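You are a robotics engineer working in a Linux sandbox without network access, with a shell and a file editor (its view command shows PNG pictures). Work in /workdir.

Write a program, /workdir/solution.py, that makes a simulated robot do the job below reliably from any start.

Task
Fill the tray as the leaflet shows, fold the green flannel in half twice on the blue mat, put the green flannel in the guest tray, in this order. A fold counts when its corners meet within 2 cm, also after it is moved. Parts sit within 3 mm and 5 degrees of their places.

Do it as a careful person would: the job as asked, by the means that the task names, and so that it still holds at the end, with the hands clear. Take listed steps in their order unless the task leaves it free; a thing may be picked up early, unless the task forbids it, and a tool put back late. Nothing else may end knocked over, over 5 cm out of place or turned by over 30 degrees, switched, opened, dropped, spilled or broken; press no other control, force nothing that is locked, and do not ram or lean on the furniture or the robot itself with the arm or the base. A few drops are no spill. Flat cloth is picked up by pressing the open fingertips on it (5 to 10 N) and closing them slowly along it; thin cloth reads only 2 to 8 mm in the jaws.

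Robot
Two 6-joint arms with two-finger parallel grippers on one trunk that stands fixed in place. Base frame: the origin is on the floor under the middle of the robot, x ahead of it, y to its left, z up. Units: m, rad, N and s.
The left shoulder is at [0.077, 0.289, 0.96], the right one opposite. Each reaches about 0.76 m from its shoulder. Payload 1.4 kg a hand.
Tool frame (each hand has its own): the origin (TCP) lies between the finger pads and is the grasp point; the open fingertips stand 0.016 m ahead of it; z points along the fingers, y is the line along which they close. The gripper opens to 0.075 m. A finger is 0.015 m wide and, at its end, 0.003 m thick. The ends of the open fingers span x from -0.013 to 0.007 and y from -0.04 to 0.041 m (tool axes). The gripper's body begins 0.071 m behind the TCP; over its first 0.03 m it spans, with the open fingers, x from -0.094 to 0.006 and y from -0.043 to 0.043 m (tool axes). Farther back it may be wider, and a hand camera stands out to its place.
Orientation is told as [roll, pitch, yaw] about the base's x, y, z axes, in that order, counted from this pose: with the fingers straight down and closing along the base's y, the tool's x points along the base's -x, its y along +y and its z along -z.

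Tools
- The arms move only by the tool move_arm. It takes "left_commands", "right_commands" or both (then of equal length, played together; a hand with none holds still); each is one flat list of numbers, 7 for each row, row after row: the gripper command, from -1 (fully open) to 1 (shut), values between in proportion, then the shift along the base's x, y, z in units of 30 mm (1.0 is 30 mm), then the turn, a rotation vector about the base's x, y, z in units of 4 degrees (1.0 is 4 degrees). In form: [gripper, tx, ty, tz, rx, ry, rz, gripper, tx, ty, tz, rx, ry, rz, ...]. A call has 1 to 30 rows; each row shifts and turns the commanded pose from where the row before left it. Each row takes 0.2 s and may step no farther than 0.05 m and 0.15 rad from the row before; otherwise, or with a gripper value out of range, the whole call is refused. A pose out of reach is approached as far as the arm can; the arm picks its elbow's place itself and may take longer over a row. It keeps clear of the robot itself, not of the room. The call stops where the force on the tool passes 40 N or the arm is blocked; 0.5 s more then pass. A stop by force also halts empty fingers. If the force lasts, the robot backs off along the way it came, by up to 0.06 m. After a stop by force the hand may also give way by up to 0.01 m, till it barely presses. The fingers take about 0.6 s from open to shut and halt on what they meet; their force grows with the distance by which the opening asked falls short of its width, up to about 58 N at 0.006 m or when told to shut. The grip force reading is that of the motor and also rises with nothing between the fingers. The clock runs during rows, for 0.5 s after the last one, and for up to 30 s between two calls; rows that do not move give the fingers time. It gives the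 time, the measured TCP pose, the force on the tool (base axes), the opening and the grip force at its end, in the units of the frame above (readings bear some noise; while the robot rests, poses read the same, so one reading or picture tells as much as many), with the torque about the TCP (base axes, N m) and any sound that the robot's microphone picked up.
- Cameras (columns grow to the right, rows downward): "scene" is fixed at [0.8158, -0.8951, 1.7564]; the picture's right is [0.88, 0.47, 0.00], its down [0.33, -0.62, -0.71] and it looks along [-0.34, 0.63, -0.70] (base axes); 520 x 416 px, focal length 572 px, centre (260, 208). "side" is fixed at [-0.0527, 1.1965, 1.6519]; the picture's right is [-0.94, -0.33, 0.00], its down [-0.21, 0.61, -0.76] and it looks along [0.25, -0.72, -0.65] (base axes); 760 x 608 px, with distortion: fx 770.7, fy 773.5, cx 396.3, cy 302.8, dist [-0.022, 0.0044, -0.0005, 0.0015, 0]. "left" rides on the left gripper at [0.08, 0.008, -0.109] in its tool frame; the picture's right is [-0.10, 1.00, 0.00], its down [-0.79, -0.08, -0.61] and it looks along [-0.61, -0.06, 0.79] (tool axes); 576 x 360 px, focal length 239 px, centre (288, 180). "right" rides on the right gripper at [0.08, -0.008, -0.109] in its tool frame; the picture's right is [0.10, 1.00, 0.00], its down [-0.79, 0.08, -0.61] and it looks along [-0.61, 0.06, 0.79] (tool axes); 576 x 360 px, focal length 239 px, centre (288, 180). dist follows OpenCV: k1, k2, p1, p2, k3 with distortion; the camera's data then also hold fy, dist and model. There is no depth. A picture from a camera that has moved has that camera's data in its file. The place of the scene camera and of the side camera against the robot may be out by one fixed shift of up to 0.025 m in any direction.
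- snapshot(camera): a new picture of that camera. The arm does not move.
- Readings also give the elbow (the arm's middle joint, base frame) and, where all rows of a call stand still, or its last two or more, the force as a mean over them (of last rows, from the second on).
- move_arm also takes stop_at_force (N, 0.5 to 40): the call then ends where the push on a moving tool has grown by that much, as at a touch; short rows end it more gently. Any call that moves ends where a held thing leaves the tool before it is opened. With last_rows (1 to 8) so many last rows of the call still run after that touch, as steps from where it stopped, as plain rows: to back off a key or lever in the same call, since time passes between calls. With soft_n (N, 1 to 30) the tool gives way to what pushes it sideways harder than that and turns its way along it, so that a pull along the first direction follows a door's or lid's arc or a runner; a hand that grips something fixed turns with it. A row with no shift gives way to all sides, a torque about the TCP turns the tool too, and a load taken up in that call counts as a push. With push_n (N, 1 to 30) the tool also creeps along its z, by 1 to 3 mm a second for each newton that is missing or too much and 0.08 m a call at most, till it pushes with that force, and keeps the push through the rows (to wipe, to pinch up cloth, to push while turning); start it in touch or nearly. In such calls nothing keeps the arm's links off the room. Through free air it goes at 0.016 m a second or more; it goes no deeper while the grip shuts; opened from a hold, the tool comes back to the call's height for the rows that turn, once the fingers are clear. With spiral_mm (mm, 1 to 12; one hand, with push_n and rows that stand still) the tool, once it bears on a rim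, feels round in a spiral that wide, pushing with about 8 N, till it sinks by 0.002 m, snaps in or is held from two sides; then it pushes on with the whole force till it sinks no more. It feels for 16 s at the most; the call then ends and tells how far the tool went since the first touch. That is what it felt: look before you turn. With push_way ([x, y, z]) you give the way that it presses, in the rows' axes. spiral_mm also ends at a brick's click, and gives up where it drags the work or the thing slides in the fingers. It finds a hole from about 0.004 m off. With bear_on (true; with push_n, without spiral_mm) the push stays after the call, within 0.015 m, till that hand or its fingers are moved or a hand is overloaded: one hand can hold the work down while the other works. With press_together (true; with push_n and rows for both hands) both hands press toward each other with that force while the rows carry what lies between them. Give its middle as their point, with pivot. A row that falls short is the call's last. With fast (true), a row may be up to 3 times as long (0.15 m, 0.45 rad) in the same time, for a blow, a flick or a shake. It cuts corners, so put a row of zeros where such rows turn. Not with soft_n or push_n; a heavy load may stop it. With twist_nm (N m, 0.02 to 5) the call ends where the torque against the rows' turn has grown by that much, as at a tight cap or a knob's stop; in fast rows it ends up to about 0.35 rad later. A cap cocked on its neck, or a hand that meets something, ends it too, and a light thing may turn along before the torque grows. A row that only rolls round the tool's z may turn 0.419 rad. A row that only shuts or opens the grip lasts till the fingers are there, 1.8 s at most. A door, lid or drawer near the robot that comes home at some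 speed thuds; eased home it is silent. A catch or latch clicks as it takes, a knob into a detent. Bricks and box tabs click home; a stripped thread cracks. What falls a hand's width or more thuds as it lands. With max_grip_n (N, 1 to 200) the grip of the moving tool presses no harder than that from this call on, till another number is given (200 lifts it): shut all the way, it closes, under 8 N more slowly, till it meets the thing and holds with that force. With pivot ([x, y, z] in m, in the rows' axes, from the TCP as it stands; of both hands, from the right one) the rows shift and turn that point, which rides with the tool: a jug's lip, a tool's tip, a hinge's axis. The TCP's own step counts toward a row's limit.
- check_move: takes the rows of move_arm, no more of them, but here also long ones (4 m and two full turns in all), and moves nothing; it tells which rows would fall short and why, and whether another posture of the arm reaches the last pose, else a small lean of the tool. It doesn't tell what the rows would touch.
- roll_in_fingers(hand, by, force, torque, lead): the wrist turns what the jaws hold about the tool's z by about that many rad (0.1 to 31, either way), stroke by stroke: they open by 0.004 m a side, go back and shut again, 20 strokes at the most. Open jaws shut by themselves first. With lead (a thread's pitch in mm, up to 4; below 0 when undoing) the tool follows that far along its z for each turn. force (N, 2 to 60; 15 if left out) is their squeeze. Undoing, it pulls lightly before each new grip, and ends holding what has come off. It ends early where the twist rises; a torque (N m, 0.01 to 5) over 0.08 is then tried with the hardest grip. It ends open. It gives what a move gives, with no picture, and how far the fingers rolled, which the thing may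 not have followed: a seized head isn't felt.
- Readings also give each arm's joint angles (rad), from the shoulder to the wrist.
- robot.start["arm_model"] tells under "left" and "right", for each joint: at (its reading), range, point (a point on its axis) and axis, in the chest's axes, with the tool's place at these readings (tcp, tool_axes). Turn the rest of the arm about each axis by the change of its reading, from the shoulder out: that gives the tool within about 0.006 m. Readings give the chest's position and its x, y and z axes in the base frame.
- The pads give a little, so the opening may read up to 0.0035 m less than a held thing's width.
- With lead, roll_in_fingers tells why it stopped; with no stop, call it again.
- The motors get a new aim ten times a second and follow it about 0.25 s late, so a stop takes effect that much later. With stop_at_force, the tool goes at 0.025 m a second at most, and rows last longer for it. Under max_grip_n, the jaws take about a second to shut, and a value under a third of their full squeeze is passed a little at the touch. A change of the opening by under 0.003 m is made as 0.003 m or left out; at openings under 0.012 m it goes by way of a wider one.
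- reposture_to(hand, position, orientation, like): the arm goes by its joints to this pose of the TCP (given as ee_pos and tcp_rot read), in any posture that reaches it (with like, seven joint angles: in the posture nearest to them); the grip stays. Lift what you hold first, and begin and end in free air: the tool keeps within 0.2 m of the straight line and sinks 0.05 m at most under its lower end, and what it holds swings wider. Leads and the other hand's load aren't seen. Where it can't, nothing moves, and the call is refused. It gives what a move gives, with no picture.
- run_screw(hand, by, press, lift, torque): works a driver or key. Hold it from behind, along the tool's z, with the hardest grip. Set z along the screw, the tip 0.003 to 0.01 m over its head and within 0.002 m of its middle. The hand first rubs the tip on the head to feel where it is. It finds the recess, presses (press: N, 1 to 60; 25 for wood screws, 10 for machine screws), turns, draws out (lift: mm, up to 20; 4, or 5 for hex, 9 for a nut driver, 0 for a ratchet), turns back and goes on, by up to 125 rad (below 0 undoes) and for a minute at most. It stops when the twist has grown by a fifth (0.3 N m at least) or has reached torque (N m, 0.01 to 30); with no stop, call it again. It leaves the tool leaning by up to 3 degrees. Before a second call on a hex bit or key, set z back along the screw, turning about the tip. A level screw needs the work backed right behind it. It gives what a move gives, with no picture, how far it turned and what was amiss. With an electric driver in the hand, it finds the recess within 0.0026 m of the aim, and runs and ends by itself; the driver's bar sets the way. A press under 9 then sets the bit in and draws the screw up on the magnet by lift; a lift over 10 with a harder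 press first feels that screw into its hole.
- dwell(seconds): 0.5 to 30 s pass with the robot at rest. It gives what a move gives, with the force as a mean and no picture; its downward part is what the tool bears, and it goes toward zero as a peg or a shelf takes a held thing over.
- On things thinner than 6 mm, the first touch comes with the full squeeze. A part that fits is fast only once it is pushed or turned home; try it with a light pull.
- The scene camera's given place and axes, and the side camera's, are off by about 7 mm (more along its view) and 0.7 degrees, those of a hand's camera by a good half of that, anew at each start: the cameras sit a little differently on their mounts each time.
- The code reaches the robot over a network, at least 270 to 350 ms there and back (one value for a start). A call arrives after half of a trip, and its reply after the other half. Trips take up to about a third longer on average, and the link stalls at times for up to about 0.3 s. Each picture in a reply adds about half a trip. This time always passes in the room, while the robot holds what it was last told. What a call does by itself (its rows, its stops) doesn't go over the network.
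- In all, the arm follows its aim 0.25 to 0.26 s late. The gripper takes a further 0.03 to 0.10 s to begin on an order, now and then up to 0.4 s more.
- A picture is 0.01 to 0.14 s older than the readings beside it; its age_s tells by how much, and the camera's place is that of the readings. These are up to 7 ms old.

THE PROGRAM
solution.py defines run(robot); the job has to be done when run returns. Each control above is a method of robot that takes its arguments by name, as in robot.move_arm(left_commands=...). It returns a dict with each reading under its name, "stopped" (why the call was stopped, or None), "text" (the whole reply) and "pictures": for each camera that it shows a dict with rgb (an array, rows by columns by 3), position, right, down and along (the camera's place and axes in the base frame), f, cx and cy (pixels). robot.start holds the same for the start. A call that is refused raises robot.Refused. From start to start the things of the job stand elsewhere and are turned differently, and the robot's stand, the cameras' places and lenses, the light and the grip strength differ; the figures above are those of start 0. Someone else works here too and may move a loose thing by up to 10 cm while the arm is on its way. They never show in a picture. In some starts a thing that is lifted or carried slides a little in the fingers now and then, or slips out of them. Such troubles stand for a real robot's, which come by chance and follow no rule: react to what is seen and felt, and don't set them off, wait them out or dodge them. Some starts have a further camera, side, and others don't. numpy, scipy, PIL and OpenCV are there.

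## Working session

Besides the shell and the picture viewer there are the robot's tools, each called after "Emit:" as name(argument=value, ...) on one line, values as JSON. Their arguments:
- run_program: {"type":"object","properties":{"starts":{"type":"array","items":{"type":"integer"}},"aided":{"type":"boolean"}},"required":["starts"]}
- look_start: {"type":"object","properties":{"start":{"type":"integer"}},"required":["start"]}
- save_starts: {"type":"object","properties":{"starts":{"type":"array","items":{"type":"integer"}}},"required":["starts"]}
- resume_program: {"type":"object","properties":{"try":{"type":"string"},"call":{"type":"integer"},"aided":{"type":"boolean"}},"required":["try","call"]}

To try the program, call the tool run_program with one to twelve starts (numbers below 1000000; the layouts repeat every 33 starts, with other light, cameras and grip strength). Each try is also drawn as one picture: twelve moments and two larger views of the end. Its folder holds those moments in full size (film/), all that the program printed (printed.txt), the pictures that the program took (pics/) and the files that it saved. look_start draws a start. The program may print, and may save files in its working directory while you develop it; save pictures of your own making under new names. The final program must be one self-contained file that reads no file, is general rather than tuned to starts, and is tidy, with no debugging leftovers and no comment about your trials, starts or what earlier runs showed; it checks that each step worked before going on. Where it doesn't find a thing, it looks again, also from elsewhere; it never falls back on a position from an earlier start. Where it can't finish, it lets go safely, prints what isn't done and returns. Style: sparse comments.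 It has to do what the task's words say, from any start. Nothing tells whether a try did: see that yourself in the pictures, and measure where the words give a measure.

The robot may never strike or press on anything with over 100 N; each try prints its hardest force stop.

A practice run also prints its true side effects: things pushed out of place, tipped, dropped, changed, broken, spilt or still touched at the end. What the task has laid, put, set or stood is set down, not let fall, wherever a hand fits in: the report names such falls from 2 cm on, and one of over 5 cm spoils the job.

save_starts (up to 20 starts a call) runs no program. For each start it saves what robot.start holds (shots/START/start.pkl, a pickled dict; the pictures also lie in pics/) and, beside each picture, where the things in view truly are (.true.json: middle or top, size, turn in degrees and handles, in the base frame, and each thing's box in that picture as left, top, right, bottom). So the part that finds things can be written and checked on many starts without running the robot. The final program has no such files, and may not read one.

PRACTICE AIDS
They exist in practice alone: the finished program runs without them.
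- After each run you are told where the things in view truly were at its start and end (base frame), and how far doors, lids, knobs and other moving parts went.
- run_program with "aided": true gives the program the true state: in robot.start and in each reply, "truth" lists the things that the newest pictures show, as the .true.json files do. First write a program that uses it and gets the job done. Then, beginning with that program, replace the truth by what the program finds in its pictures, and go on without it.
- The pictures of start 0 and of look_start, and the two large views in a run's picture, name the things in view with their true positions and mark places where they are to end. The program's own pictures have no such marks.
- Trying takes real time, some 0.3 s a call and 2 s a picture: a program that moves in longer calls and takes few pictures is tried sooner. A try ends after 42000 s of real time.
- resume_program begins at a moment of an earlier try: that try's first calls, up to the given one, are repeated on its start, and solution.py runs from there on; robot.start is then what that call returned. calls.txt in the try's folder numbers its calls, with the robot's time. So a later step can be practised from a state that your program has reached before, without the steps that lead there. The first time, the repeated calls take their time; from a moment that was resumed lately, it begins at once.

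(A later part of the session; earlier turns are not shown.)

```bash
cd /workdir; cat src/rig.py src/setup.py
```

```text
# ---------------------------------------------------------------- room to move

def box_distance(points, pose, half):
    d = np.abs((points - pose[0]) @ pose[1]) - half
    return norm(np.maximum(d, 0)) + np.minimum(d.max(-1), 0)


@functools.lru_cache(None)
def hand_balls(hand, opening):
    """The hand as balls (x, y, z, radius) in the tool's frame."""
    balls = []
    for z in (0.016, 0.012, 0.007, 0.0, -0.008, -0.016, -0.025, -0.033, -0.04, -0.048, -0.06, -0.07):
        far, thick = (np.interp(-z, -FINGER[:, 0], FINGER[:, k]) for k in (1, 2))
        for x in np.linspace(far, FINGER_NEAR, 2 + int(-far / 0.009)):
            balls += [(x, side * (opening / 2 + y), z, 0.0) for side in (-1, 1) for y in (0, thick)]
    balls += [(x, y, z, 0.008) for x in np.linspace(-0.087, -0.002, 6) for y in np.linspace(-0.04, 0.04, 6) for z in (-0.066, -0.082)]
    balls += [(-0.044, 0, z, 0.035) for z in (-0.11, -0.14, -0.17)]
    balls += [(x, 0.006 * SIDE[hand], -0.117, 0.01) for x in (0.0, 0.015, 0.03, 0.045, 0.06)]
    return np.array(balls + [(0.085, 0.008 * SIDE[hand], -0.117, 0.024)])


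def link_balls(hand, q):
    shoulder, elbow, wrist, centre = chain(hand, q)[1][1:5]
    balls = [np.r_[a + (b - a) * s, 0.04] for a, b in ((shoulder, elbow), (elbow, wrist)) for s in (0.4, 0.6, 0.8, 1.0)]
    return np.array(balls + [np.r_[wrist, 0.05], np.r_[centre, 0.05]])


BULKY_HAND = np.array([[-0.044, 0, -0.12, 0.04], [-0.044, 0, -0.07, 0.068], [-0.02, 0.025, -0.03, 0.035], [-0.02, -0.025, -0.03, 0.035],
                       [0, 0, 0, 0.025], [0.085, 0, -0.117, 0.034], [0.035, 0, -0.117, 0.025]])


def moved_balls(pose, balls):
    return np.c_[carry(pose, balls[:, :3]), balls[:, 3]]


PLATE = (np.array([0.0375, 0.0, 0.87]), np.eye(3)), np.array([0.1175, 0.42, 0.027])


def robot_distance(points):
    d = box_distance(points, *PLATE) - 0.008
    for hand in SIDE:
        d = np.minimum(d, norm(points - arm_base(hand) + [0, 0, 0.02]) - 0.07)
    return d


def tray_distance(points, tray):
    local = (points - at(tray, TABLE)) @ rz(tray[2])
    xy, z = local[..., :2], local[..., 2]
    d = box_distance(local, (np.zeros(3), np.eye(3)), np.r_[TRAY_HALF, TRAY_HIGH])
    return np.maximum(d, np.minimum(BAY_HALF - np.abs(xy - BAY).max(-1), z - BAY_FLOOR))


def leaflet_distance(points, tray):
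    x, y, z = np.moveaxis((points - at(tray, TABLE)) @ rz(tray[2]), -1, 0)
    return np.maximum(np.maximum(0.83 * (0.24 - x) + 0.56 * z, y - 0.23), z - 0.27)


def laundry_distance(points, mat):
    x, y, z = np.moveaxis((points - at(mat, TABLE)) @ rz(mat[2]), -1, 0)
    return np.maximum(z - 0.06, np.minimum(0.28 - y, np.maximum(0.2 - x, -y)))


# ---------------------------------------------------------------- the robot

PARKED = {hand: (np.array([0.24, 0.56 * SIDE[hand], 0.99]), tool_rot(0.9 * SIDE[hand], 0.2)) for hand in SIDE}


def spline(waypoints, lengths, pace):
    """Rows along a chain of legs, gentle at both ends; a leg is a function of its share."""
    ends = np.cumsum(lengths)
    total = max(ends[-1], 1e-6)
    count = max(2, int(np.ceil(total / pace + min(2.0, total / pace * 2))))
    speed = np.minimum(np.minimum(np.arange(count) + 0.5, np.arange(count)[::-1] + 0.3) / 2, 1)
    out = []
    for s in np.cumsum(speed) / speed.sum() * total:
        k = min(np.searchsorted(ends, s), len(ends) - 1)
        out.append(waypoints[k](1 - (ends[k] - s) / max(lengths[k], 1e-9)))
    return out


def stride(a, b):
    d = gap(a, b)
    return max(norm(d[:3]), 0.3 * norm(d[3:]))


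class Arm:
    STICK = np.array([0.003, 0.008, 0.007, 0.005, 0.005, 0.004])

    def __init__(self, hand, reading):
        self.hand = hand
        self.flaws = FLAW_MEAN
        self.sense = np.zeros(6)
        self.q = None
        self.hear(reading)
        self.aim, self.unsure = self.read, True
        self.load = np.zeros((0, 4))
        self.grip = 1 - 2 * min(self.opening / JAW, 1)
        self.given_mount = compose(invert(self.read), View(reading['pictures'][hand]).given)
        self.mount, self.mounts_read = self.given_mount, 1

    def hear(self, reading):
        get = lambda name: np.array(reading[f'{self.hand}_{name}'], float)
        q = np.delete(get('joint angles'), 2)
        if self.q is not None:
            self.sense = np.clip(self.sense + (q - self.q) / 0.003 * (np.abs(q - self.q) > 0.0025), -1, 1)
        self.q = q
        self.read = get('ee_pos'), Rot.from_euler('xyz', get('tcp_rot')).as_matrix() @ DOWN
        self.opening, self.force = float(get('opening')), get('contact_force')

    @property
    def pose(self):
        return flawed(self.hand, self.flaws, self.read, self.q, self.sense)[0]

    def pose_at(self, q):
        return flawed(self.hand, self.flaws, fk(self.hand, q), q, np.zeros(6))[0]

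    def joints_for(self, pose, sense=0):
        """The joint readings that put the tool truly there, or None."""
        f, foot = self.flaws, arm_base(self.hand)
        p, R = compose(pose, invert((f[24:27], turn(f[27:30]))))
        T = turn(-f[21:24])
        q = ik(self.hand, (foot + T @ (p - f[18:21] - foot), T @ R))
        return None if q is None else q - f[:6] - f[6:12] * gravity_torques(*chain(self.hand, q)) - f[12:18] * sense

    def reaches(self, pose, margin=0.03):
        return slack(self.joints_for(pose)) > margin

    def command_for(self, pose):
        q = self.joints_for(pose)
        if slack(q) < -0.02:
            raise Trouble(f'the {self.hand} arm does not reach there')
        return fk(self.hand, q)

    def aimed_joints(self):
        q = ik(self.hand, self.aim)
        return self.q if q is None else q

    def aimed(self):
        return self.pose_at(self.aimed_joints())

    def give(self, pose):
        """How far the fingertips yield upward per newton."""
        tool, points, axes = chain(self.hand, self.joints_for(pose))
        return (np.cross(axes, tip_of(tool) - points)[:, 2] ** 2 / JOINT_STIFFNESS).sum()

    def leaning(self, pose, toward=None, most=1.8, margin=0.04):
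        """The pose, leant outward about its fingertips as far as it takes to reach it; None if that does not help."""
        way = rz(facing(self.hand, pose[0]) if toward is None else toward)
        for lean in np.arange(0, most, 0.025):
            leant = tip_pose(tip_of(pose), way @ ry(-lean) @ way.T @ pose[1])
            if self.reaches(leant, margin):
                return leant
        return None


class Rig:
    def __init__(self, robot):
        self.robot = robot
        self.arms = {hand: Arm(hand, robot.start) for hand in SIDE}
        self.cameras = [name for name in ('scene', 'side') if name in robot.start['pictures']]
        self.world = None
        self.things = []
        self.casts = {}
        self.stopped = None

    def call(self, control, **arguments):
        reply = getattr(self.robot, control)(**arguments)
        for arm in self.arms.values():
            arm.hear(reply)
        self.stopped = reply['stopped']
        return reply

    def send(self, commands, grips=None, rest=0, **options):
        """Play commanded poses, hand by hand; true if the call was not stopped."""
        count = max(len(poses) for poses in commands.values()) + rest
        rows = {}
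        for hand, poses in commands.items():
            arm = self.arms[hand]
            poses = [arm.aim] + list(poses)
            poses += poses[-1:] * (count + 1 - len(poses))
            grip = np.broadcast_to((grips or {}).get(hand, arm.grip), count)
            rows[hand] = np.c_[grip, [gap(b, a) for a, b in zip(poses, poses[1:])]]
            arm.aim, arm.grip = poses[-1], float(grip[-1])
        parts = np.max([np.maximum(norm(r[:, 1:4]) / 0.049, norm(r[:, 4:]) / 0.147) for r in rows.values()], 0).astype(int) + 1
        count = parts.sum()
        for hand, r in rows.items():
            rows[hand] = np.repeat(np.c_[r[:, 0], r[:, 1:] / parts[:, None] / np.repeat([0.03, np.radians(4)], 3)], parts, 0)
        for k in range(0, count, 30):
            reply = self.call('move_arm', **{f'{hand}_commands': r[k:k + 30].ravel().tolist() for hand, r in rows.items()}, **options)
            lost = self.stopped or 'out of reach' in reply['text']
            if lost or 'push_n' in options:
                for hand in rows:
                    self.arms[hand].aim, self.arms[hand].unsure = self.arms[hand].read, not self.stopped
            if lost:
                return False
        return True

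    def follow(self, paths, pace=0.04, grips=None, rest=0, **options):
        """Move the hands together along straight legs through true poses."""
        chains = {hand: [self.arms[hand].aimed()] + list(poses) for hand, poses in paths.items()}
        legs = range(max(map(len, chains.values())) - 1)
        lengths = [max(stride(c[k], c[k + 1]) for c in chains.values()) for k in legs]
        rows = spline([lambda s, k=k: {hand: between(c[k], c[k + 1], s) for hand, c in chains.items()} for k in legs], lengths, pace)
        return self.send({hand: [self.arms[hand].command_for(row[hand]) for row in rows] for hand in paths}, grips, rest, **options)

    def line(self, arm, *poses, pace=0.03, opening=None, **options):
        grips = None if opening is None else {arm.hand: 1 - 2 * opening / JAW}
        return self.follow({arm.hand: poses}, pace, grips, **options)

    def swing(self, arm, joints, pace=0.04, opening=None, **options):
        """Move through joint postures."""
        if arm.unsure:
            self.anchor(arm)
        qs = [arm.aimed_joints()] + list(joints)
        dense = [a + (b - a) * s for a, b in zip(qs, qs[1:]) for s in np.linspace(0, 1, 8, endpoint=False)] + qs[-1:]
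        poses = [fk(arm.hand, q) for q in dense]
        legs = [lambda s, a=a, b=b: fk(arm.hand, a + (b - a) * s) for a, b in zip(dense, dense[1:])]
        rows = spline(legs, [stride(a, b) for a, b in zip(poses, poses[1:])], pace)
        return self.send({arm.hand: rows}, None if opening is None else {arm.hand: 1 - 2 * opening / JAW}, **options)

    def anchor(self, arm):
        """Make the commanded pose a known one."""
        p, R = arm.aim = arm.read
        arm.unsure = False
        try:
            self.call('reposture_to', hand=arm.hand, position=p.tolist(), orientation=Rot.from_matrix(R @ DOWN).as_euler('xyz').tolist())
        except self.robot.Refused:
            pass

    def clearance(self, arm, qs, opening=None, table=True, ignore=(), load=True):
        """The least room that arm, hand and load have in these postures."""
        shape = hand_balls(arm.hand, round(max(arm.opening, 0) if opening is None else opening, 3))
        shape = np.vstack([shape, arm.load]) if load else shape
        hand = np.vstack([moved_balls(arm.pose_at(q), shape) for q in qs])
        balls = np.vstack([hand] + [link_balls(arm.hand, q) for q in qs])
        points, tray = balls[:, :3], self.world.tray
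        rooms = [tray_distance(points, tray), leaflet_distance(points, tray), laundry_distance(points, self.world.mat)]
        rooms += [thing.distance(points) for thing in self.things if thing not in ignore]
        other = next(a for a in self.arms.values() if a is not arm)
        rooms += [norm(points - b[:3]) - b[3] for b in np.vstack([moved_balls(other.pose, BULKY_HAND), link_balls(other.hand, other.q)])]
        if table:
            rooms.append(points[:, 2] - TABLE)
        return min((np.min(rooms, 0) - balls[:, 3]).min(), (robot_distance(hand[:, :3]) - hand[:, 3]).min())

    def way(self, arm, start, goal, opening=None):
        """Postures that lead from one to the other with room to spare, or None."""
        wanted = min(0.025, self.clearance(arm, [start], opening), self.clearance(arm, [goal], opening)) - 0.003

        def raised(q, z, inward):
            p, R = arm.pose_at(q)
            p = at(p[:2] + inward * unit(arm_base(arm.hand)[:2] - p[:2]), max(p[2], TABLE + z))
            pose = arm.leaning((p, R), most=1.0)
            return pose and arm.joints_for(pose)

        routes = [[]]
        for inward, z in itertools.product((0, 0.06, -0.06), (0.1, 0.14, 0.18, 0.24, 0.3)):
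            a, b = raised(start, z, inward), raised(goal, z, inward)
            routes += [[a], [b], [a, b]]
        for route in routes:
            if any(q is None for q in route):
                continue
            qs = [start] + route + [goal]
            steps = [max(2, int(stride(fk(arm.hand, a), fk(arm.hand, b)) / 0.015)) for a, b in zip(qs, qs[1:])]
            dense = [a + (b - a) * s for a, b, n in zip(qs, qs[1:], steps) for s in np.arange(1, n + 1) / n]
            if all(self.clearance(arm, dense[k::3], opening) > wanted for k in range(min(3, len(dense)))):
                return qs[1:]
        return None

    def travel(self, arm, pose, opening=None, pace=0.042, **options):
        goal = arm.joints_for(pose)
        if slack(goal) < 0:
            raise Trouble(f'the {arm.hand} arm does not reach there')
        widest = max(arm.opening, opening or 0)
        route = self.way(arm, arm.aimed_joints(), goal, widest)
        if route is None:
            raise Trouble(f'no free way for the {arm.hand} arm')
        return self.swing(arm, route, pace, opening, **options)

    def park(self, arm):
        return self.travel(arm, PARKED[arm.hand])

    def jaws(self, arm, opening, rows=1, **options):
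        grips = np.linspace(arm.grip, 1 - 2 * opening / JAW, rows + 1)[1:]
        return self.send({arm.hand: [arm.aim] * rows}, {arm.hand: grips}, **options)

    def settle(self, arm, pose, within=0.0007, tries=6, weights=(1, 1, 1)):
        """Work the joints against their friction till the tool rests at this pose."""
        for _ in range(tries):
            miss = gap(pose, arm.pose)
            if norm(miss[:3] * weights) < within and norm(miss[3:]) < 0.015:
                return True
            now, aimed = ik(arm.hand, arm.read), ik(arm.hand, arm.aim)
            wanted = ik(arm.hand, nudged(arm.read, miss))
            if now is None or aimed is None or wanted is None:
                return False
            error = wanted - now
            way = np.clip(error / np.array([0.001, 0.0015, 0.002, 0.003, 0.004, 0.008]), -1, 1)
            way *= np.abs(way) > 0.6
            held = aimed - now
            lead = np.where(way > 0, np.maximum(held, 0.8 * Arm.STICK), np.where(way < 0, np.minimum(held, -0.8 * Arm.STICK), held))
            goal = fk(arm.hand, now + lead + 0.9 * error * (way != 0))
            if not self.send({arm.hand: [between(arm.aim, goal, 0.6), goal]}):
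                return False
        return norm(gap(pose, arm.pose)[:3] * weights) < within

    def picture(self, camera):
        view = View(self.robot.snapshot(camera=camera)['pictures'][camera])
        view.camera = camera
        if camera in self.arms:
            arm = self.arms[camera]
            arm.mounts_read += 1
            arm.given_mount = between(arm.given_mount, compose(invert(arm.read), view.given), 1 / arm.mounts_read)
            view.hand, view.opening = camera, arm.opening
            view.state = compose(view.given, invert(arm.given_mount)), arm.q, arm.sense
        return view

    def place_view(self, view):
        arm = self.arms[view.hand]
        view.mount = arm.mount
        view.mask_gripper(arm.mount, view.opening)
        view.tray_met = self.world.sight(view)
        view.tool = compose(view.pose, invert(arm.mount))
        self.balance(view)
        for arm in self.arms.values():
            arm.flaws = self.world.flaws(arm.hand)
        return view

    def balance(self, view):
        """Take out the camera's colour cast, as judged by the mat."""
        logs = np.log(cv2.GaussianBlur(view.colour, (0, 0), 0.8))
        hues = logs[..., 1:2] - logs[..., ::2]
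        spots = np.array(list(itertools.product(np.linspace(-0.95, 0.95, 40), repeat=2))) * MAT_HALF
        spots = carry(flat_pose(self.world.mat), np.c_[spots, np.zeros(len(spots))])
        uv = view.project(spots[view.local(spots)[:, 2] > 0.05])
        found = sample(hues, np.vstack([uv[view.sees(uv)], [0, 0]]))[:-1]
        found = found[found[:, 0] - found[:, 1] > 0.2]
        casts = self.casts.setdefault(view.camera, [])
        if len(found) > 150:
            casts.append(np.median(found, 0) - MAT_HUES)
        view.hues = hues - (np.median(casts, 0) if casts else np.zeros(2)).astype(np.float32)

    def look(self, arm):
        return self.place_view(self.picture(arm.hand))


def facing(hand, point):
    return bearing(point[:2] - arm_base(hand)[:2])


def watching(hand, target, distance, lean, spin=0.0, swerve=0.0, off_axis=0.33):
    """The tool pose whose camera sees the target from that far, in the clear part of its picture."""
    R = tool_rot(facing(hand, target) + swerve, lean, spin)
    return target - R @ (np.array([0.08, 0, -0.109]) + distance * np.array([-np.sin(off_axis), 0, np.cos(off_axis)])), R


# ---------------------------------------------------------------- getting the bearings

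def get_bearings(rig):
    """Find mat and tray, and learn from them where the hands and their cameras truly are."""
    for hand, arm in rig.arms.items():
        rig.swing(arm, [ik(hand, PARKED[hand])], opening=JAW)
    views = [rig.picture(camera) for camera in rig.cameras]
    scans = [(scan_table(v, False, (0.45, 0.0), (0.25, 0.3)), scan_table(v, True, (0.47, 0.35), (0.25, 0.4))) for v in views]
    (tray, _), (mat, _) = max(scans, key=lambda scan: scan[0][1] + scan[1][1])
    rig.world = World(tray, mat)
    for hand, arm in rig.arms.items():
        for k, (offset, distance, lean, spin, swerve) in enumerate((((0.0, 0.06), 0.36, 0.15, 0, 0), ((0.03, 0.0), 0.3, 0.2, 0.9, -0.3),
                                                                    ((0.0, 0.05), 0.3, 0.2, -0.9, 0.3), ((0.06, 0.0), 0.27, 0.55, 0, 0))):
            for more in np.arange(0, 0.6, 0.1):
                pose = watching(hand, at(rig.world.tray[:2] + offset, TABLE + 0.02), distance, lean + more, spin, swerve)
                pose[0][2] = max(pose[0][2], 0.9)
                if arm.reaches(pose, 0.08):
                    break
            rig.swing(arm, [arm.joints_for(pose)], rest=1)
            view = rig.picture(hand)
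            if k == 0:
                arm.mount = fit_mount([view, View(rig.robot.start['pictures'][hand])], arm.given_mount)
            rig.place_view(view)
        rig.swing(arm, [ik(hand, PARKED[hand])])
    return views
```

```bash
cd /workdir; cat src/outline.py src/cloth.py src/dev.py src/z0.py src/z1.py
```

```text
# ---------------------------------------------------------------- seeing the flannel

SHEET = 0.31


def greenness(view):
    gr, gb = view.hues[..., 0], view.hues[..., 1]
    return np.minimum(np.minimum(gr, gb - 0.04), gr + 0.8 * gb - 0.17)


def greyness(view):
    grey = (norm(view.hues - np.float32([-0.04, 0.06])) < 0.11) | ((view.light < 0.2 * np.median(view.light)) & (greenness(view) < 0))
    return cv2.dilate(cv2.morphologyEx(grey.astype(np.uint8), cv2.MORPH_OPEN, np.ones((5, 5))), np.ones((3, 3)))


def cloth_map(views, points):
    """For points in the room: whether the views all show flannel there, and whether none of them sees the place."""
    score = np.full(points.shape[:-1], np.inf, np.float32)
    for view in views:
        uv = view.project(points)
        seen = view.sees(uv) & (view.local(points)[..., 2] > 0.03) & (sample(greyness(view), uv) == 0)
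        score = np.where(seen, np.minimum(score, sample(greenness(view), uv)), score)
    hidden = np.isinf(score)
    return cv2.morphologyEx(((score > 0) & ~hidden).astype(np.uint8), cv2.MORPH_OPEN, np.ones((3, 3))), hidden


def main_patch(mask, cell=None):
    """The biggest patch of a mask, or the fair-sized one that comes nearest to a cell."""
    count, labels, stats, _ = cv2.connectedComponentsWithStats(mask)
    areas = np.r_[0, stats[1:, cv2.CC_STAT_AREA]]
    cells = np.argwhere(areas[labels] > 150)
    if cell is None or not len(cells):
        return (labels == max(areas.argmax(), 1)).astype(np.uint8)
    return (labels == labels[tuple(cells[norm(cells - cell).argmin()])]).astype(np.uint8)


def fit_line(points):
    centre = points.mean(0)
    _, spread, axes = np.linalg.svd(points - centre, full_matrices=False)
    return centre, axes[0] * np.sign(axes[0] @ (points[-1] - points[0])), spread[1] / np.sqrt(len(points))


def cross2(a, b):
    return a[..., 0] * b[..., 1] - a[..., 1] * b[..., 0]


def left_of(way):
    return np.array([-way[1], way[0]])


class Corner:
    """A bend of the outline, with lines fitted to its two legs."""

    def __init__(self, outline, k):
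        count = len(outline.points)
        legs = [fit_line(outline.points[(k + way * np.arange(5, 24)) % count]) for way in (1, -1)]
        (a, self.first, bent_a), (b, self.second, bent_b) = legs
        self.angle = np.arctan2(cross2(self.first, self.second), self.first @ self.second) % (2 * np.pi)
        self.inward = unit(self.first + self.second)
        self.end = outline.points[k]
        meeting = a + self.first * cross2(b - a, self.second) / max(cross2(self.first, self.second), 0.1)
        self.blunt = norm(outline.points - meeting).min()
        self.bent = max(bent_a, bent_b)
        self.seen = not outline.hidden[(k + np.arange(-15, 16)) % count].any()
        self.square = self.seen and abs(self.angle - np.pi / 2) < 0.3 and self.blunt < 0.0095 and self.bent < 0.002
        self.tip = meeting + 0.004 * self.inward if self.square else self.end


class Outline:
    """The flannel's outline from above, counterclockwise."""

    STEP = 0.002

    def __init__(self, world, views, height=0.005, near=None):
        self.origin = world.mat[:2] - MAT_HALF - [0.1, 0.28]
        xs, ys = (o + self.STEP * np.arange(n) for o, n in zip(self.origin, (320, 470)))
        cloth, self.unseen = cloth_map(views, np.stack(np.broadcast_arrays(xs[:, None], ys[None], TABLE + height), -1))
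        patch = main_patch(cloth, None if near is None else (near - self.origin) / self.STEP)
        self.mask = ndimage.binary_fill_holes(patch).astype(np.uint8)
        self.area = self.mask.sum() * self.STEP ** 2
        self.found = self.area > 0.002
        if not self.found:
            return
        cells = max(cv2.findContours(self.mask, cv2.RETR_EXTERNAL, cv2.CHAIN_APPROX_NONE)[0], key=len)[:, 0, ::-1]
        if cross2(cells, np.roll(cells, -1, 0)).sum() < 0:
            cells = cells[::-1]
        ring = ndimage.gaussian_filter1d(self.origin + self.STEP * cells, 1.0, axis=0, mode='wrap')
        lengths = np.r_[0, np.cumsum(norm(np.roll(ring, -1, 0) - ring))]
        marks = np.arange(0, lengths[-1], self.STEP)
        points = np.column_stack([np.interp(marks, lengths[:-1], ring[:, k], period=lengths[-1]) for k in (0, 1)])
        self.normals = unit(np.roll(points, 4, 0) - np.roll(points, -4, 0))[:, ::-1] * [-1, 1]
        self.points = points + 0.5 * self.STEP * self.normals
        self.hidden = self.lookup(ndimage.binary_dilation(self.unseen, iterations=2), self.points)
        self.inside = self.origin + self.STEP * np.argwhere(self.mask)
        self.centre = self.inside.mean(0)

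    def lookup(self, grid, points):
        i, j = np.clip(np.round((points - self.origin) / self.STEP).astype(int), 0, np.array(grid.shape) - 1).T
        return grid[i, j]

    def corners(self):
        back, on = self.points - np.roll(self.points, 9, 0), np.roll(self.points, -9, 0) - self.points
        bend = np.arctan2(cross2(back, on), (back * on).sum(1))
        return [Corner(self, k) for k in np.flatnonzero((bend > 0.7) & (bend == ndimage.maximum_filter1d(bend, 21, mode='wrap')))]

    def tail(self, way):
        """The point that lies farthest that way, and the direction from it into the cloth."""
        reach = self.points @ way
        end = self.points[reach > reach.max() - 0.003]
        end = end[norm(end - self.points[reach.argmax()]) < 0.02].mean(0)
        return end, unit(self.inside[norm(self.inside - end) < 0.045].mean(0) - end)


# ---------------------------------------------------------------- handling the flannel

ACROSS = np.pi / 2
AHEAD, LEFT = np.array([1.0, 0.0]), np.array([0.0, 1.0])


def towards(angle):
    return np.array([np.cos(angle), np.sin(angle)])


class Flannel:
    def __init__(self, rig):
        self.rig = rig
        self.left, self.right = rig.arms['left'], rig.arms['right']
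        self.mat_corner = rig.world.mat[:2] - MAT_HALF
        self.station = self.choose_station()

    def choose_station(self):
        """Where the near right corner is to lie: well on the mat, yet within the right arm's reach."""
        for share in np.linspace(1, 0, 11):
            spot = self.mat_corner + [0.02 + 0.05 * share, 0.012 + 0.04 * share]
            spot[0] = max(spot[0], 0.27)
            if self.pinch_pose(self.right, spot + 0.03, ACROSS, most=0.62):
                break
        return spot

    def pinch_pose(self, arm, xy, heading, top=0.005, most=0.77):
        pose = arm.leaning(tip_pose(at(xy, TABLE + top), tool_rot(heading, 0)), heading, most, 0.06)
        if pose and arm.reaches(shifted(pose, 0.03 * UP), 0.02) and self.rig.clearance(arm, [arm.joints_for(pose)], 0.06, table=False) > 0.006:
            return pose
        return None

    def pinch_along(self, arm, xy, way, top=0.005, stray=0.9):
        """A pose that closes as nearly along that way as the arm can."""
        for off in sorted(np.linspace(-stray, stray, 13), key=abs):
            for heading in sorted(wrap(bearing(way) + off + np.array([ACROSS, -ACROSS])), key=lambda h: abs(wrap(h - 1.0))):
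                pose = self.pinch_pose(arm, xy, heading, top)
                if pose:
                    return pose
        raise Trouble(f'the {arm.hand} hand cannot pinch the flannel where it lies')

    def hold(self, arm, tip, heading):
        for back in np.arange(0, 1, 0.05) * np.sign(heading - facing(arm.hand, tip)):
            pose = arm.leaning(tip_pose(tip, tool_rot(heading - back, 0)))
            if pose:
                return pose
        raise Trouble(f'the {arm.hand} arm cannot hold the flannel there')

    @staticmethod
    def holds(arm):
        return 0.0007 < arm.opening < 0.03

    def pinch(self, arm, pose, width, force=7.0):
        rig = self.rig
        rig.travel(arm, arm.leaning(shifted(pose, 0.07 * UP)), opening=width)
        near = shifted(pose, 0.014 * UP)
        rig.line(arm, shifted(pose, 0.03 * UP), near, pace=0.02)
        miss = at(near[0] - arm.pose[0], 0)
        rig.line(arm, shifted(pose, 0.7 * miss - (0.003 + force * arm.give(pose)) * UP), pace=0.01, rest=1)
        if not rig.jaws(arm, 0, rows=10):
            rig.jaws(arm, 0)
        rig.line(arm, shifted(pose, 0.012 * UP), pace=0.02)
        return self.holds(arm)

    def carry(self, tips, headings=None, pace=0.03, **options):
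        """Take the fingertips through these points, leaning as little as they may; headings are those at the end."""
        rig = self.rig
        chains = {arm: np.array([tip_of(arm.aimed())] + list(points)) for arm, points in tips.items()}
        counts = np.maximum(1, np.ceil(np.max([norm(np.diff(c, axis=0)) for c in chains.values()], 0) / 0.03)).astype(int)
        paths = {}
        for arm, points in chains.items():
            R = arm.aimed()[1]
            upright = turn(np.cross(R[:, 2], -UP) * np.arccos(-R[2, 2]) / max(norm(R[:2, 2]), 1e-9)) @ R
            first = bearing(-upright[:, 0])
            steps = [a + (b - a) * (k + 1) / n for a, b, n in zip(points, points[1:], counts) for k in range(n)]
            turns = np.linspace(first, (headings or {}).get(arm, first), len(steps) + 1)[1:]
            off = turn_vec(R @ self.hold(arm, points[0], first)[1].T)
            paths[arm.hand] = []
            for k, (tip, heading) in enumerate(zip(steps, turns)):
                pose = self.hold(arm, tip, heading)
                eased = tip_pose(tip, turn(off * max(0, 1 - (k + 1) / 4)) @ pose[1])
                paths[arm.hand].append(eased if arm.reaches(eased, 0.01) else pose)
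        return rig.follow(paths, pace, **options)

    def let_go(self, *arms, width=0.05):
        self.rig.send({arm.hand: [arm.aim] * 4 for arm in arms}, {arm.hand: np.linspace(arm.grip, 1 - 2 * width / JAW, 5)[1:] for arm in arms})
        self.carry({arm: [tip_of(arm.aimed()) + 0.07 * UP] for arm in arms}, pace=0.025)

    def survey(self, height=0.005, rows=(0.06, 0.26)):
        views = []
        for y in rows:
            tip = [max(self.mat_corner[0] + 0.08, 0.3), self.mat_corner[1] + y, TABLE + 0.26]
            self.rig.travel(self.left, self.hold(self.left, tip, ACROSS), opening=JAW)
            views.append(self.rig.look(self.left))
        return Outline(self.rig.world, views, height)

    def pick_edge(self, outline, attempt):
        """Pinch the heap's rim a hand's width from one of its lobes."""
        reach = norm(outline.points - outline.centre)
        lobes = np.flatnonzero(reach == ndimage.maximum_filter1d(reach, 61, mode='wrap'))
        spots = [(k + way * 38) % len(reach) for k in lobes[np.argsort(-reach[lobes])] for way in (1, -1)]
        for k in np.roll(spots, -attempt):
            try:
                pose = self.pinch_along(self.left, outline.points[k] - 0.016 * outline.normals[k], outline.normals[k], 0.008, 0.5)
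            except Trouble:
                continue
            return self.pinch(self.left, pose, 0.055)
        raise Trouble('the flannel lies out of reach')

    def hanging_length(self):
        """How far the flannel hangs below the left fingertips, as the right hand's camera sees it."""
        arm, tip = self.right, tip_of(self.left.pose)
        way = unit(tip[:2] - arm_base('right')[:2] + [0.25, 0])
        self.rig.travel(arm, tip_pose(at(tip[:2] - 0.27 * way, TABLE + 0.27), tool_rot(bearing(way), 0.95)), opening=JAW)
        view = self.rig.look(arm)
        side = left_of(unit(tip[:2] - view.pose[0][:2]))
        drops, offsets = np.arange(0, 0.5, 0.003), np.arange(-0.13, 0.13, 0.003)
        cloth = cloth_map([view], tip - drops[:, None, None] * UP + offsets[:, None] * at(side, 0))[0]
        rows = np.flatnonzero(main_patch(cloth).sum(1))
        return drops[rows[-1]] if len(rows) > 20 and drops[rows[0]] < 0.2 else None

    def trail(self, length, way):
        """Lay the lowest corner at the station."""
        start = self.station + 0.015 - 0.02 * way
        start[0] = max(start[0], 0.25)
        raised = length - 0.15
        path = [(0, length + 0.02), (0.075, length - 0.02), (0.19 + 0.5 * raised, 0.85 * raised)]
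        self.carry({self.left: [at(start + along * way, TABLE + z) for along, z in path]}, pace=0.025)

    def take_tail(self, way):
        arm = self.right
        self.rig.travel(arm, arm.leaning(shifted(self.pinch_pose(arm, self.station, ACROSS), 0.09 * UP + [-0.02, 0.0, 0])), opening=JAW)
        outline = Outline(self.rig.world, [self.rig.look(arm)], near=self.station)
        if not outline.found:
            return None
        tip, inward = outline.tail(-way)
        say('tail', tip, inward, self.station); tell('tail')
        return tip if self.pinch(arm, self.pinch_along(arm, tip + 0.022 * inward, inward), 0.058) else None

    def both(self, path, span, headings=None, **options):
        """Carry both hands side by side; the path gives how far ahead of the station and how high."""
        x, y = self.station + [0, 0.02]
        return self.carry({arm: [[x + ahead, y + aside, TABLE + z] for ahead, z in path]
                           for arm, aside in ((self.right, 0), (self.left, span))}, headings, **options)

    def lay(self, span, headings=None):
        self.both([(0.08, 0.33)], span, headings or {self.left: ACROSS, self.right: ACROSS}, rest=2)
        self.both([(-0.015, 0.288), (0.045, 0.263), (0.195, 0.115)], span, pace=0.025)

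    def put_down(self, span):
        for ahead in np.arange(0.2, 0.1, -0.02):
            pose = self.hold(self.right, at(self.station + [ahead, 0.02], TABLE + 0.022), ACROSS)
            if self.rig.clearance(self.right, [self.right.joints_for(pose)], 0.05, table=False) > 0.012:
                break
        self.both([(ahead, 0.022)], span, {self.right: ACROSS})
        self.let_go(self.left, self.right)
        self.rig.park(self.right)


# ---- development hooks
import pickle, time, traceback, atexit
np.set_printoptions(precision=4, suppress=True, linewidth=170)
LOG = []
def say(*a):
    with open('say.txt', 'a') as f: print(f'[{DEV["n"]} {DEV["t"]:.0f}s]', *a, file=f)
DEV = dict(n=0, t=0.0, truth=None, views=0)
_call, _picture, _place = Rig.call, Rig.picture, Rig.place_view
def call_(self, control, **kw):
    r = _call(self, control, **kw); DEV['n'] += 1; DEV['t'] = r['t']; DEV['text'] = r['text']
    if r['stopped'] or 'out of reach' in r['text']:
        say('STOP', r['stopped'], [l for l in r['text'].split('\n') if 'reach' in l])
    return r
class Spy:
    def __init__(s, robot): s.r = robot; s.start = robot.start; s.Refused = robot.Refused; DEV['truth'] = robot.start.get('truth')
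    def __getattr__(s, n): return getattr(s.r, n)
    def snapshot(s, camera):
        r = s.r.snapshot(camera=camera); DEV['n'] += 1; DEV['truth'] = r.get('truth'); return r
def picture_(self, camera):
    v = _picture(self, camera); v.n = DEV['n']; v.truth = DEV['truth']; v.camera = camera
    if camera not in self.arms: keep(v)
    return v
def keep(v):
    d = {k: w for k, w in v.__dict__.items() if k not in ('colour', 'light', 'blue', 'rgb', 'free', 'hues')}
    d['png'] = cv2.imencode('.png', v.rgb)[1]
    with open('views.pkl', 'ab') as f: pickle.dump(d, f)
def place_(self, v):
    _place(self, v); v.world = (self.world.tray.copy(), self.world.mat.copy()); v.cast = np.median(self.casts[v.camera], 0) if self.casts.get(v.camera) else np.zeros(2); keep(v); return v
Rig.call, Rig.picture, Rig.place_view = call_, picture_, place_
def true_of(name):
    return next((t for t in DEV['truth'] or [] if t['name'] == name and 'centre' in t), None)
_run = run
def run(robot):
    t = time.process_time()
    try: _run(Spy(robot))
    except Exception:
        say(traceback.format_exc())
    say('cpu', time.process_time() - t)

def save_rig(rig, extra=None):
    robot, rig.robot = rig.robot, None
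    def plain(o):
        if isinstance(o, (Rig, Arm, World, View)): return ('@', type(o).__name__, {k: plain(v) for k, v in o.__dict__.items()})
        if isinstance(o, dict): return {k: plain(v) for k, v in o.items()}
        if isinstance(o, list): return [plain(v) for v in o]
        return o
    pickle.dump((plain(rig), extra, DEV['n']), open(f'rig_{DEV["n"]}.pkl', 'wb'))
    rig.robot = robot
def load_rig(robot, path):
    def rich(o):
        if isinstance(o, tuple) and len(o) == 3 and isinstance(o[0], str) and o[0] == '@':
            x = object.__new__(globals()[o[1]]); x.__dict__.update({k: rich(v) for k, v in o[2].items()}); return x
        if isinstance(o, dict): return {k: rich(v) for k, v in o.items()}
        if isinstance(o, list): return [rich(v) for v in o]
        return o
    rig, extra, DEV['n'] = pickle.load(open(path, 'rb'))
    rig = rich(rig); rig.robot = robot
    return rig, extra
def mine(rig, p):
    """true point -> my frame"""
    t = DEV['tray']
    return np.asarray(p, float) + at(rig.world.tray[:2] - t[:2], 0)

def flannel(): return true_of('green flannel')
def tell(tag=''):
    t = flannel()
    say(tag, t and {k: t[k] for k in ('centre', 'own_corners', 'top_z', 'lies_open') if k in t})
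def begin(robot):
    rig = Rig(robot)
    for t in robot.start.get('truth') or []:
        if t['name'] == 'blue mat': DEV['tray'] = np.array(t.get('top', t.get('centre'))) - [0.025, 0.425, 0]
    rig.first = get_bearings(rig); rig.first = None
    say('world', rig.world.tray, rig.world.mat, DEV.get('tray'))
    return rig
def corners(rig): return np.array([mine(rig, c) for c in flannel()['own_corners']])
def rel(rig, arm):
    d = corners(rig) - tip_of(arm.pose); k = norm(d).argmin()
    return int(k), (d[k] * 1000).round(), arm.opening
def shots(rig, tag='', hands=()):
    rig.picture('scene'); tell(tag)
    return [rig.look(rig.arms[h]) for h in hands]
def resume(robot, path):
    rig, DEV['tray'] = load_rig(robot, '/workdir/runs/' + path)
    return rig

def run(robot):
    rig = begin(robot); f = Flannel(rig); L, R = f.left, f.right
    say('station', f.station, f.mat_corner)
    for attempt in range(3):
        o = f.survey(0.012); tell('heap')
        if not f.pick_edge(o, attempt): say('empty P'); f.let_go(L); continue
        say('P', rel(rig, L))
        f.carry({L: [tip_of(L.aimed()) + 0.1 * UP, at(f.station + [0.04, 0.06], TABLE + 0.47)]}, {L: 0.3}, rest=2)
        length = f.hanging_length(); tell('hang')
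        say('length', length, flannel() and tip_of(L.pose)[2] - corners(rig)[:, 2].min(), L.opening)
        if length: break
    way = towards(0.6)
    rig.park(R)
    f.trail(length, way)
    tip = f.take_tail(way)
    shots(rig, 'taken'); say('R', rel(rig, R))
    if tip is None: return
    f.lay(length - 0.06)
    def put_left():
        p = tip_of(L.aimed()); r = tip_of(R.aimed())
        f.carry({L: [at(p[:2] + [0.05, -0.02], TABLE + 0.015)]}); f.let_go(L)
    shots(rig, 'laid1', ('right',)); say(rel(rig, L), rel(rig, R))
    put_left()
    o = f.survey(rows=(0.12,))
    tip, inward = o.tail(-AHEAD); say('apex', tip, inward); tell('apex')
    ok = f.pinch(L, f.pinch_along(L, tip + 0.022 * inward, inward), 0.058)
    shots(rig, 'taken'); say('L', ok, rel(rig, L))
    if not ok: return
    save_rig(rig, DEV['tray'])
    for heading in (ACROSS, 0.0, -0.8):
        f.both([(0.08, 0.33)], 0.24, {L: ACROSS, R: heading})
        if heading == ACROSS:
            rig.line(L, shifted(L.aimed(), [0, 0.008, 0]), pace=0.01); f0 = L.force
            f.carry({L: [tip_of(L.aimed()) + [0, 0.05, 0]]}, pace=0.005, stop_at_force=3)
            span = tip_of(L.pose)[1] - tip_of(R.pose)[1]
            shots(rig, 'taut'); say('span', span, f0, L.force, rel(rig, L), rel(rig, R))
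            span -= 0.006
        f.lay(span, {L: ACROSS, R: heading})
        shots(rig, 'laid %.1f' % heading)
    f.put_down(span)
    o = f.survey(); tell('end')
```

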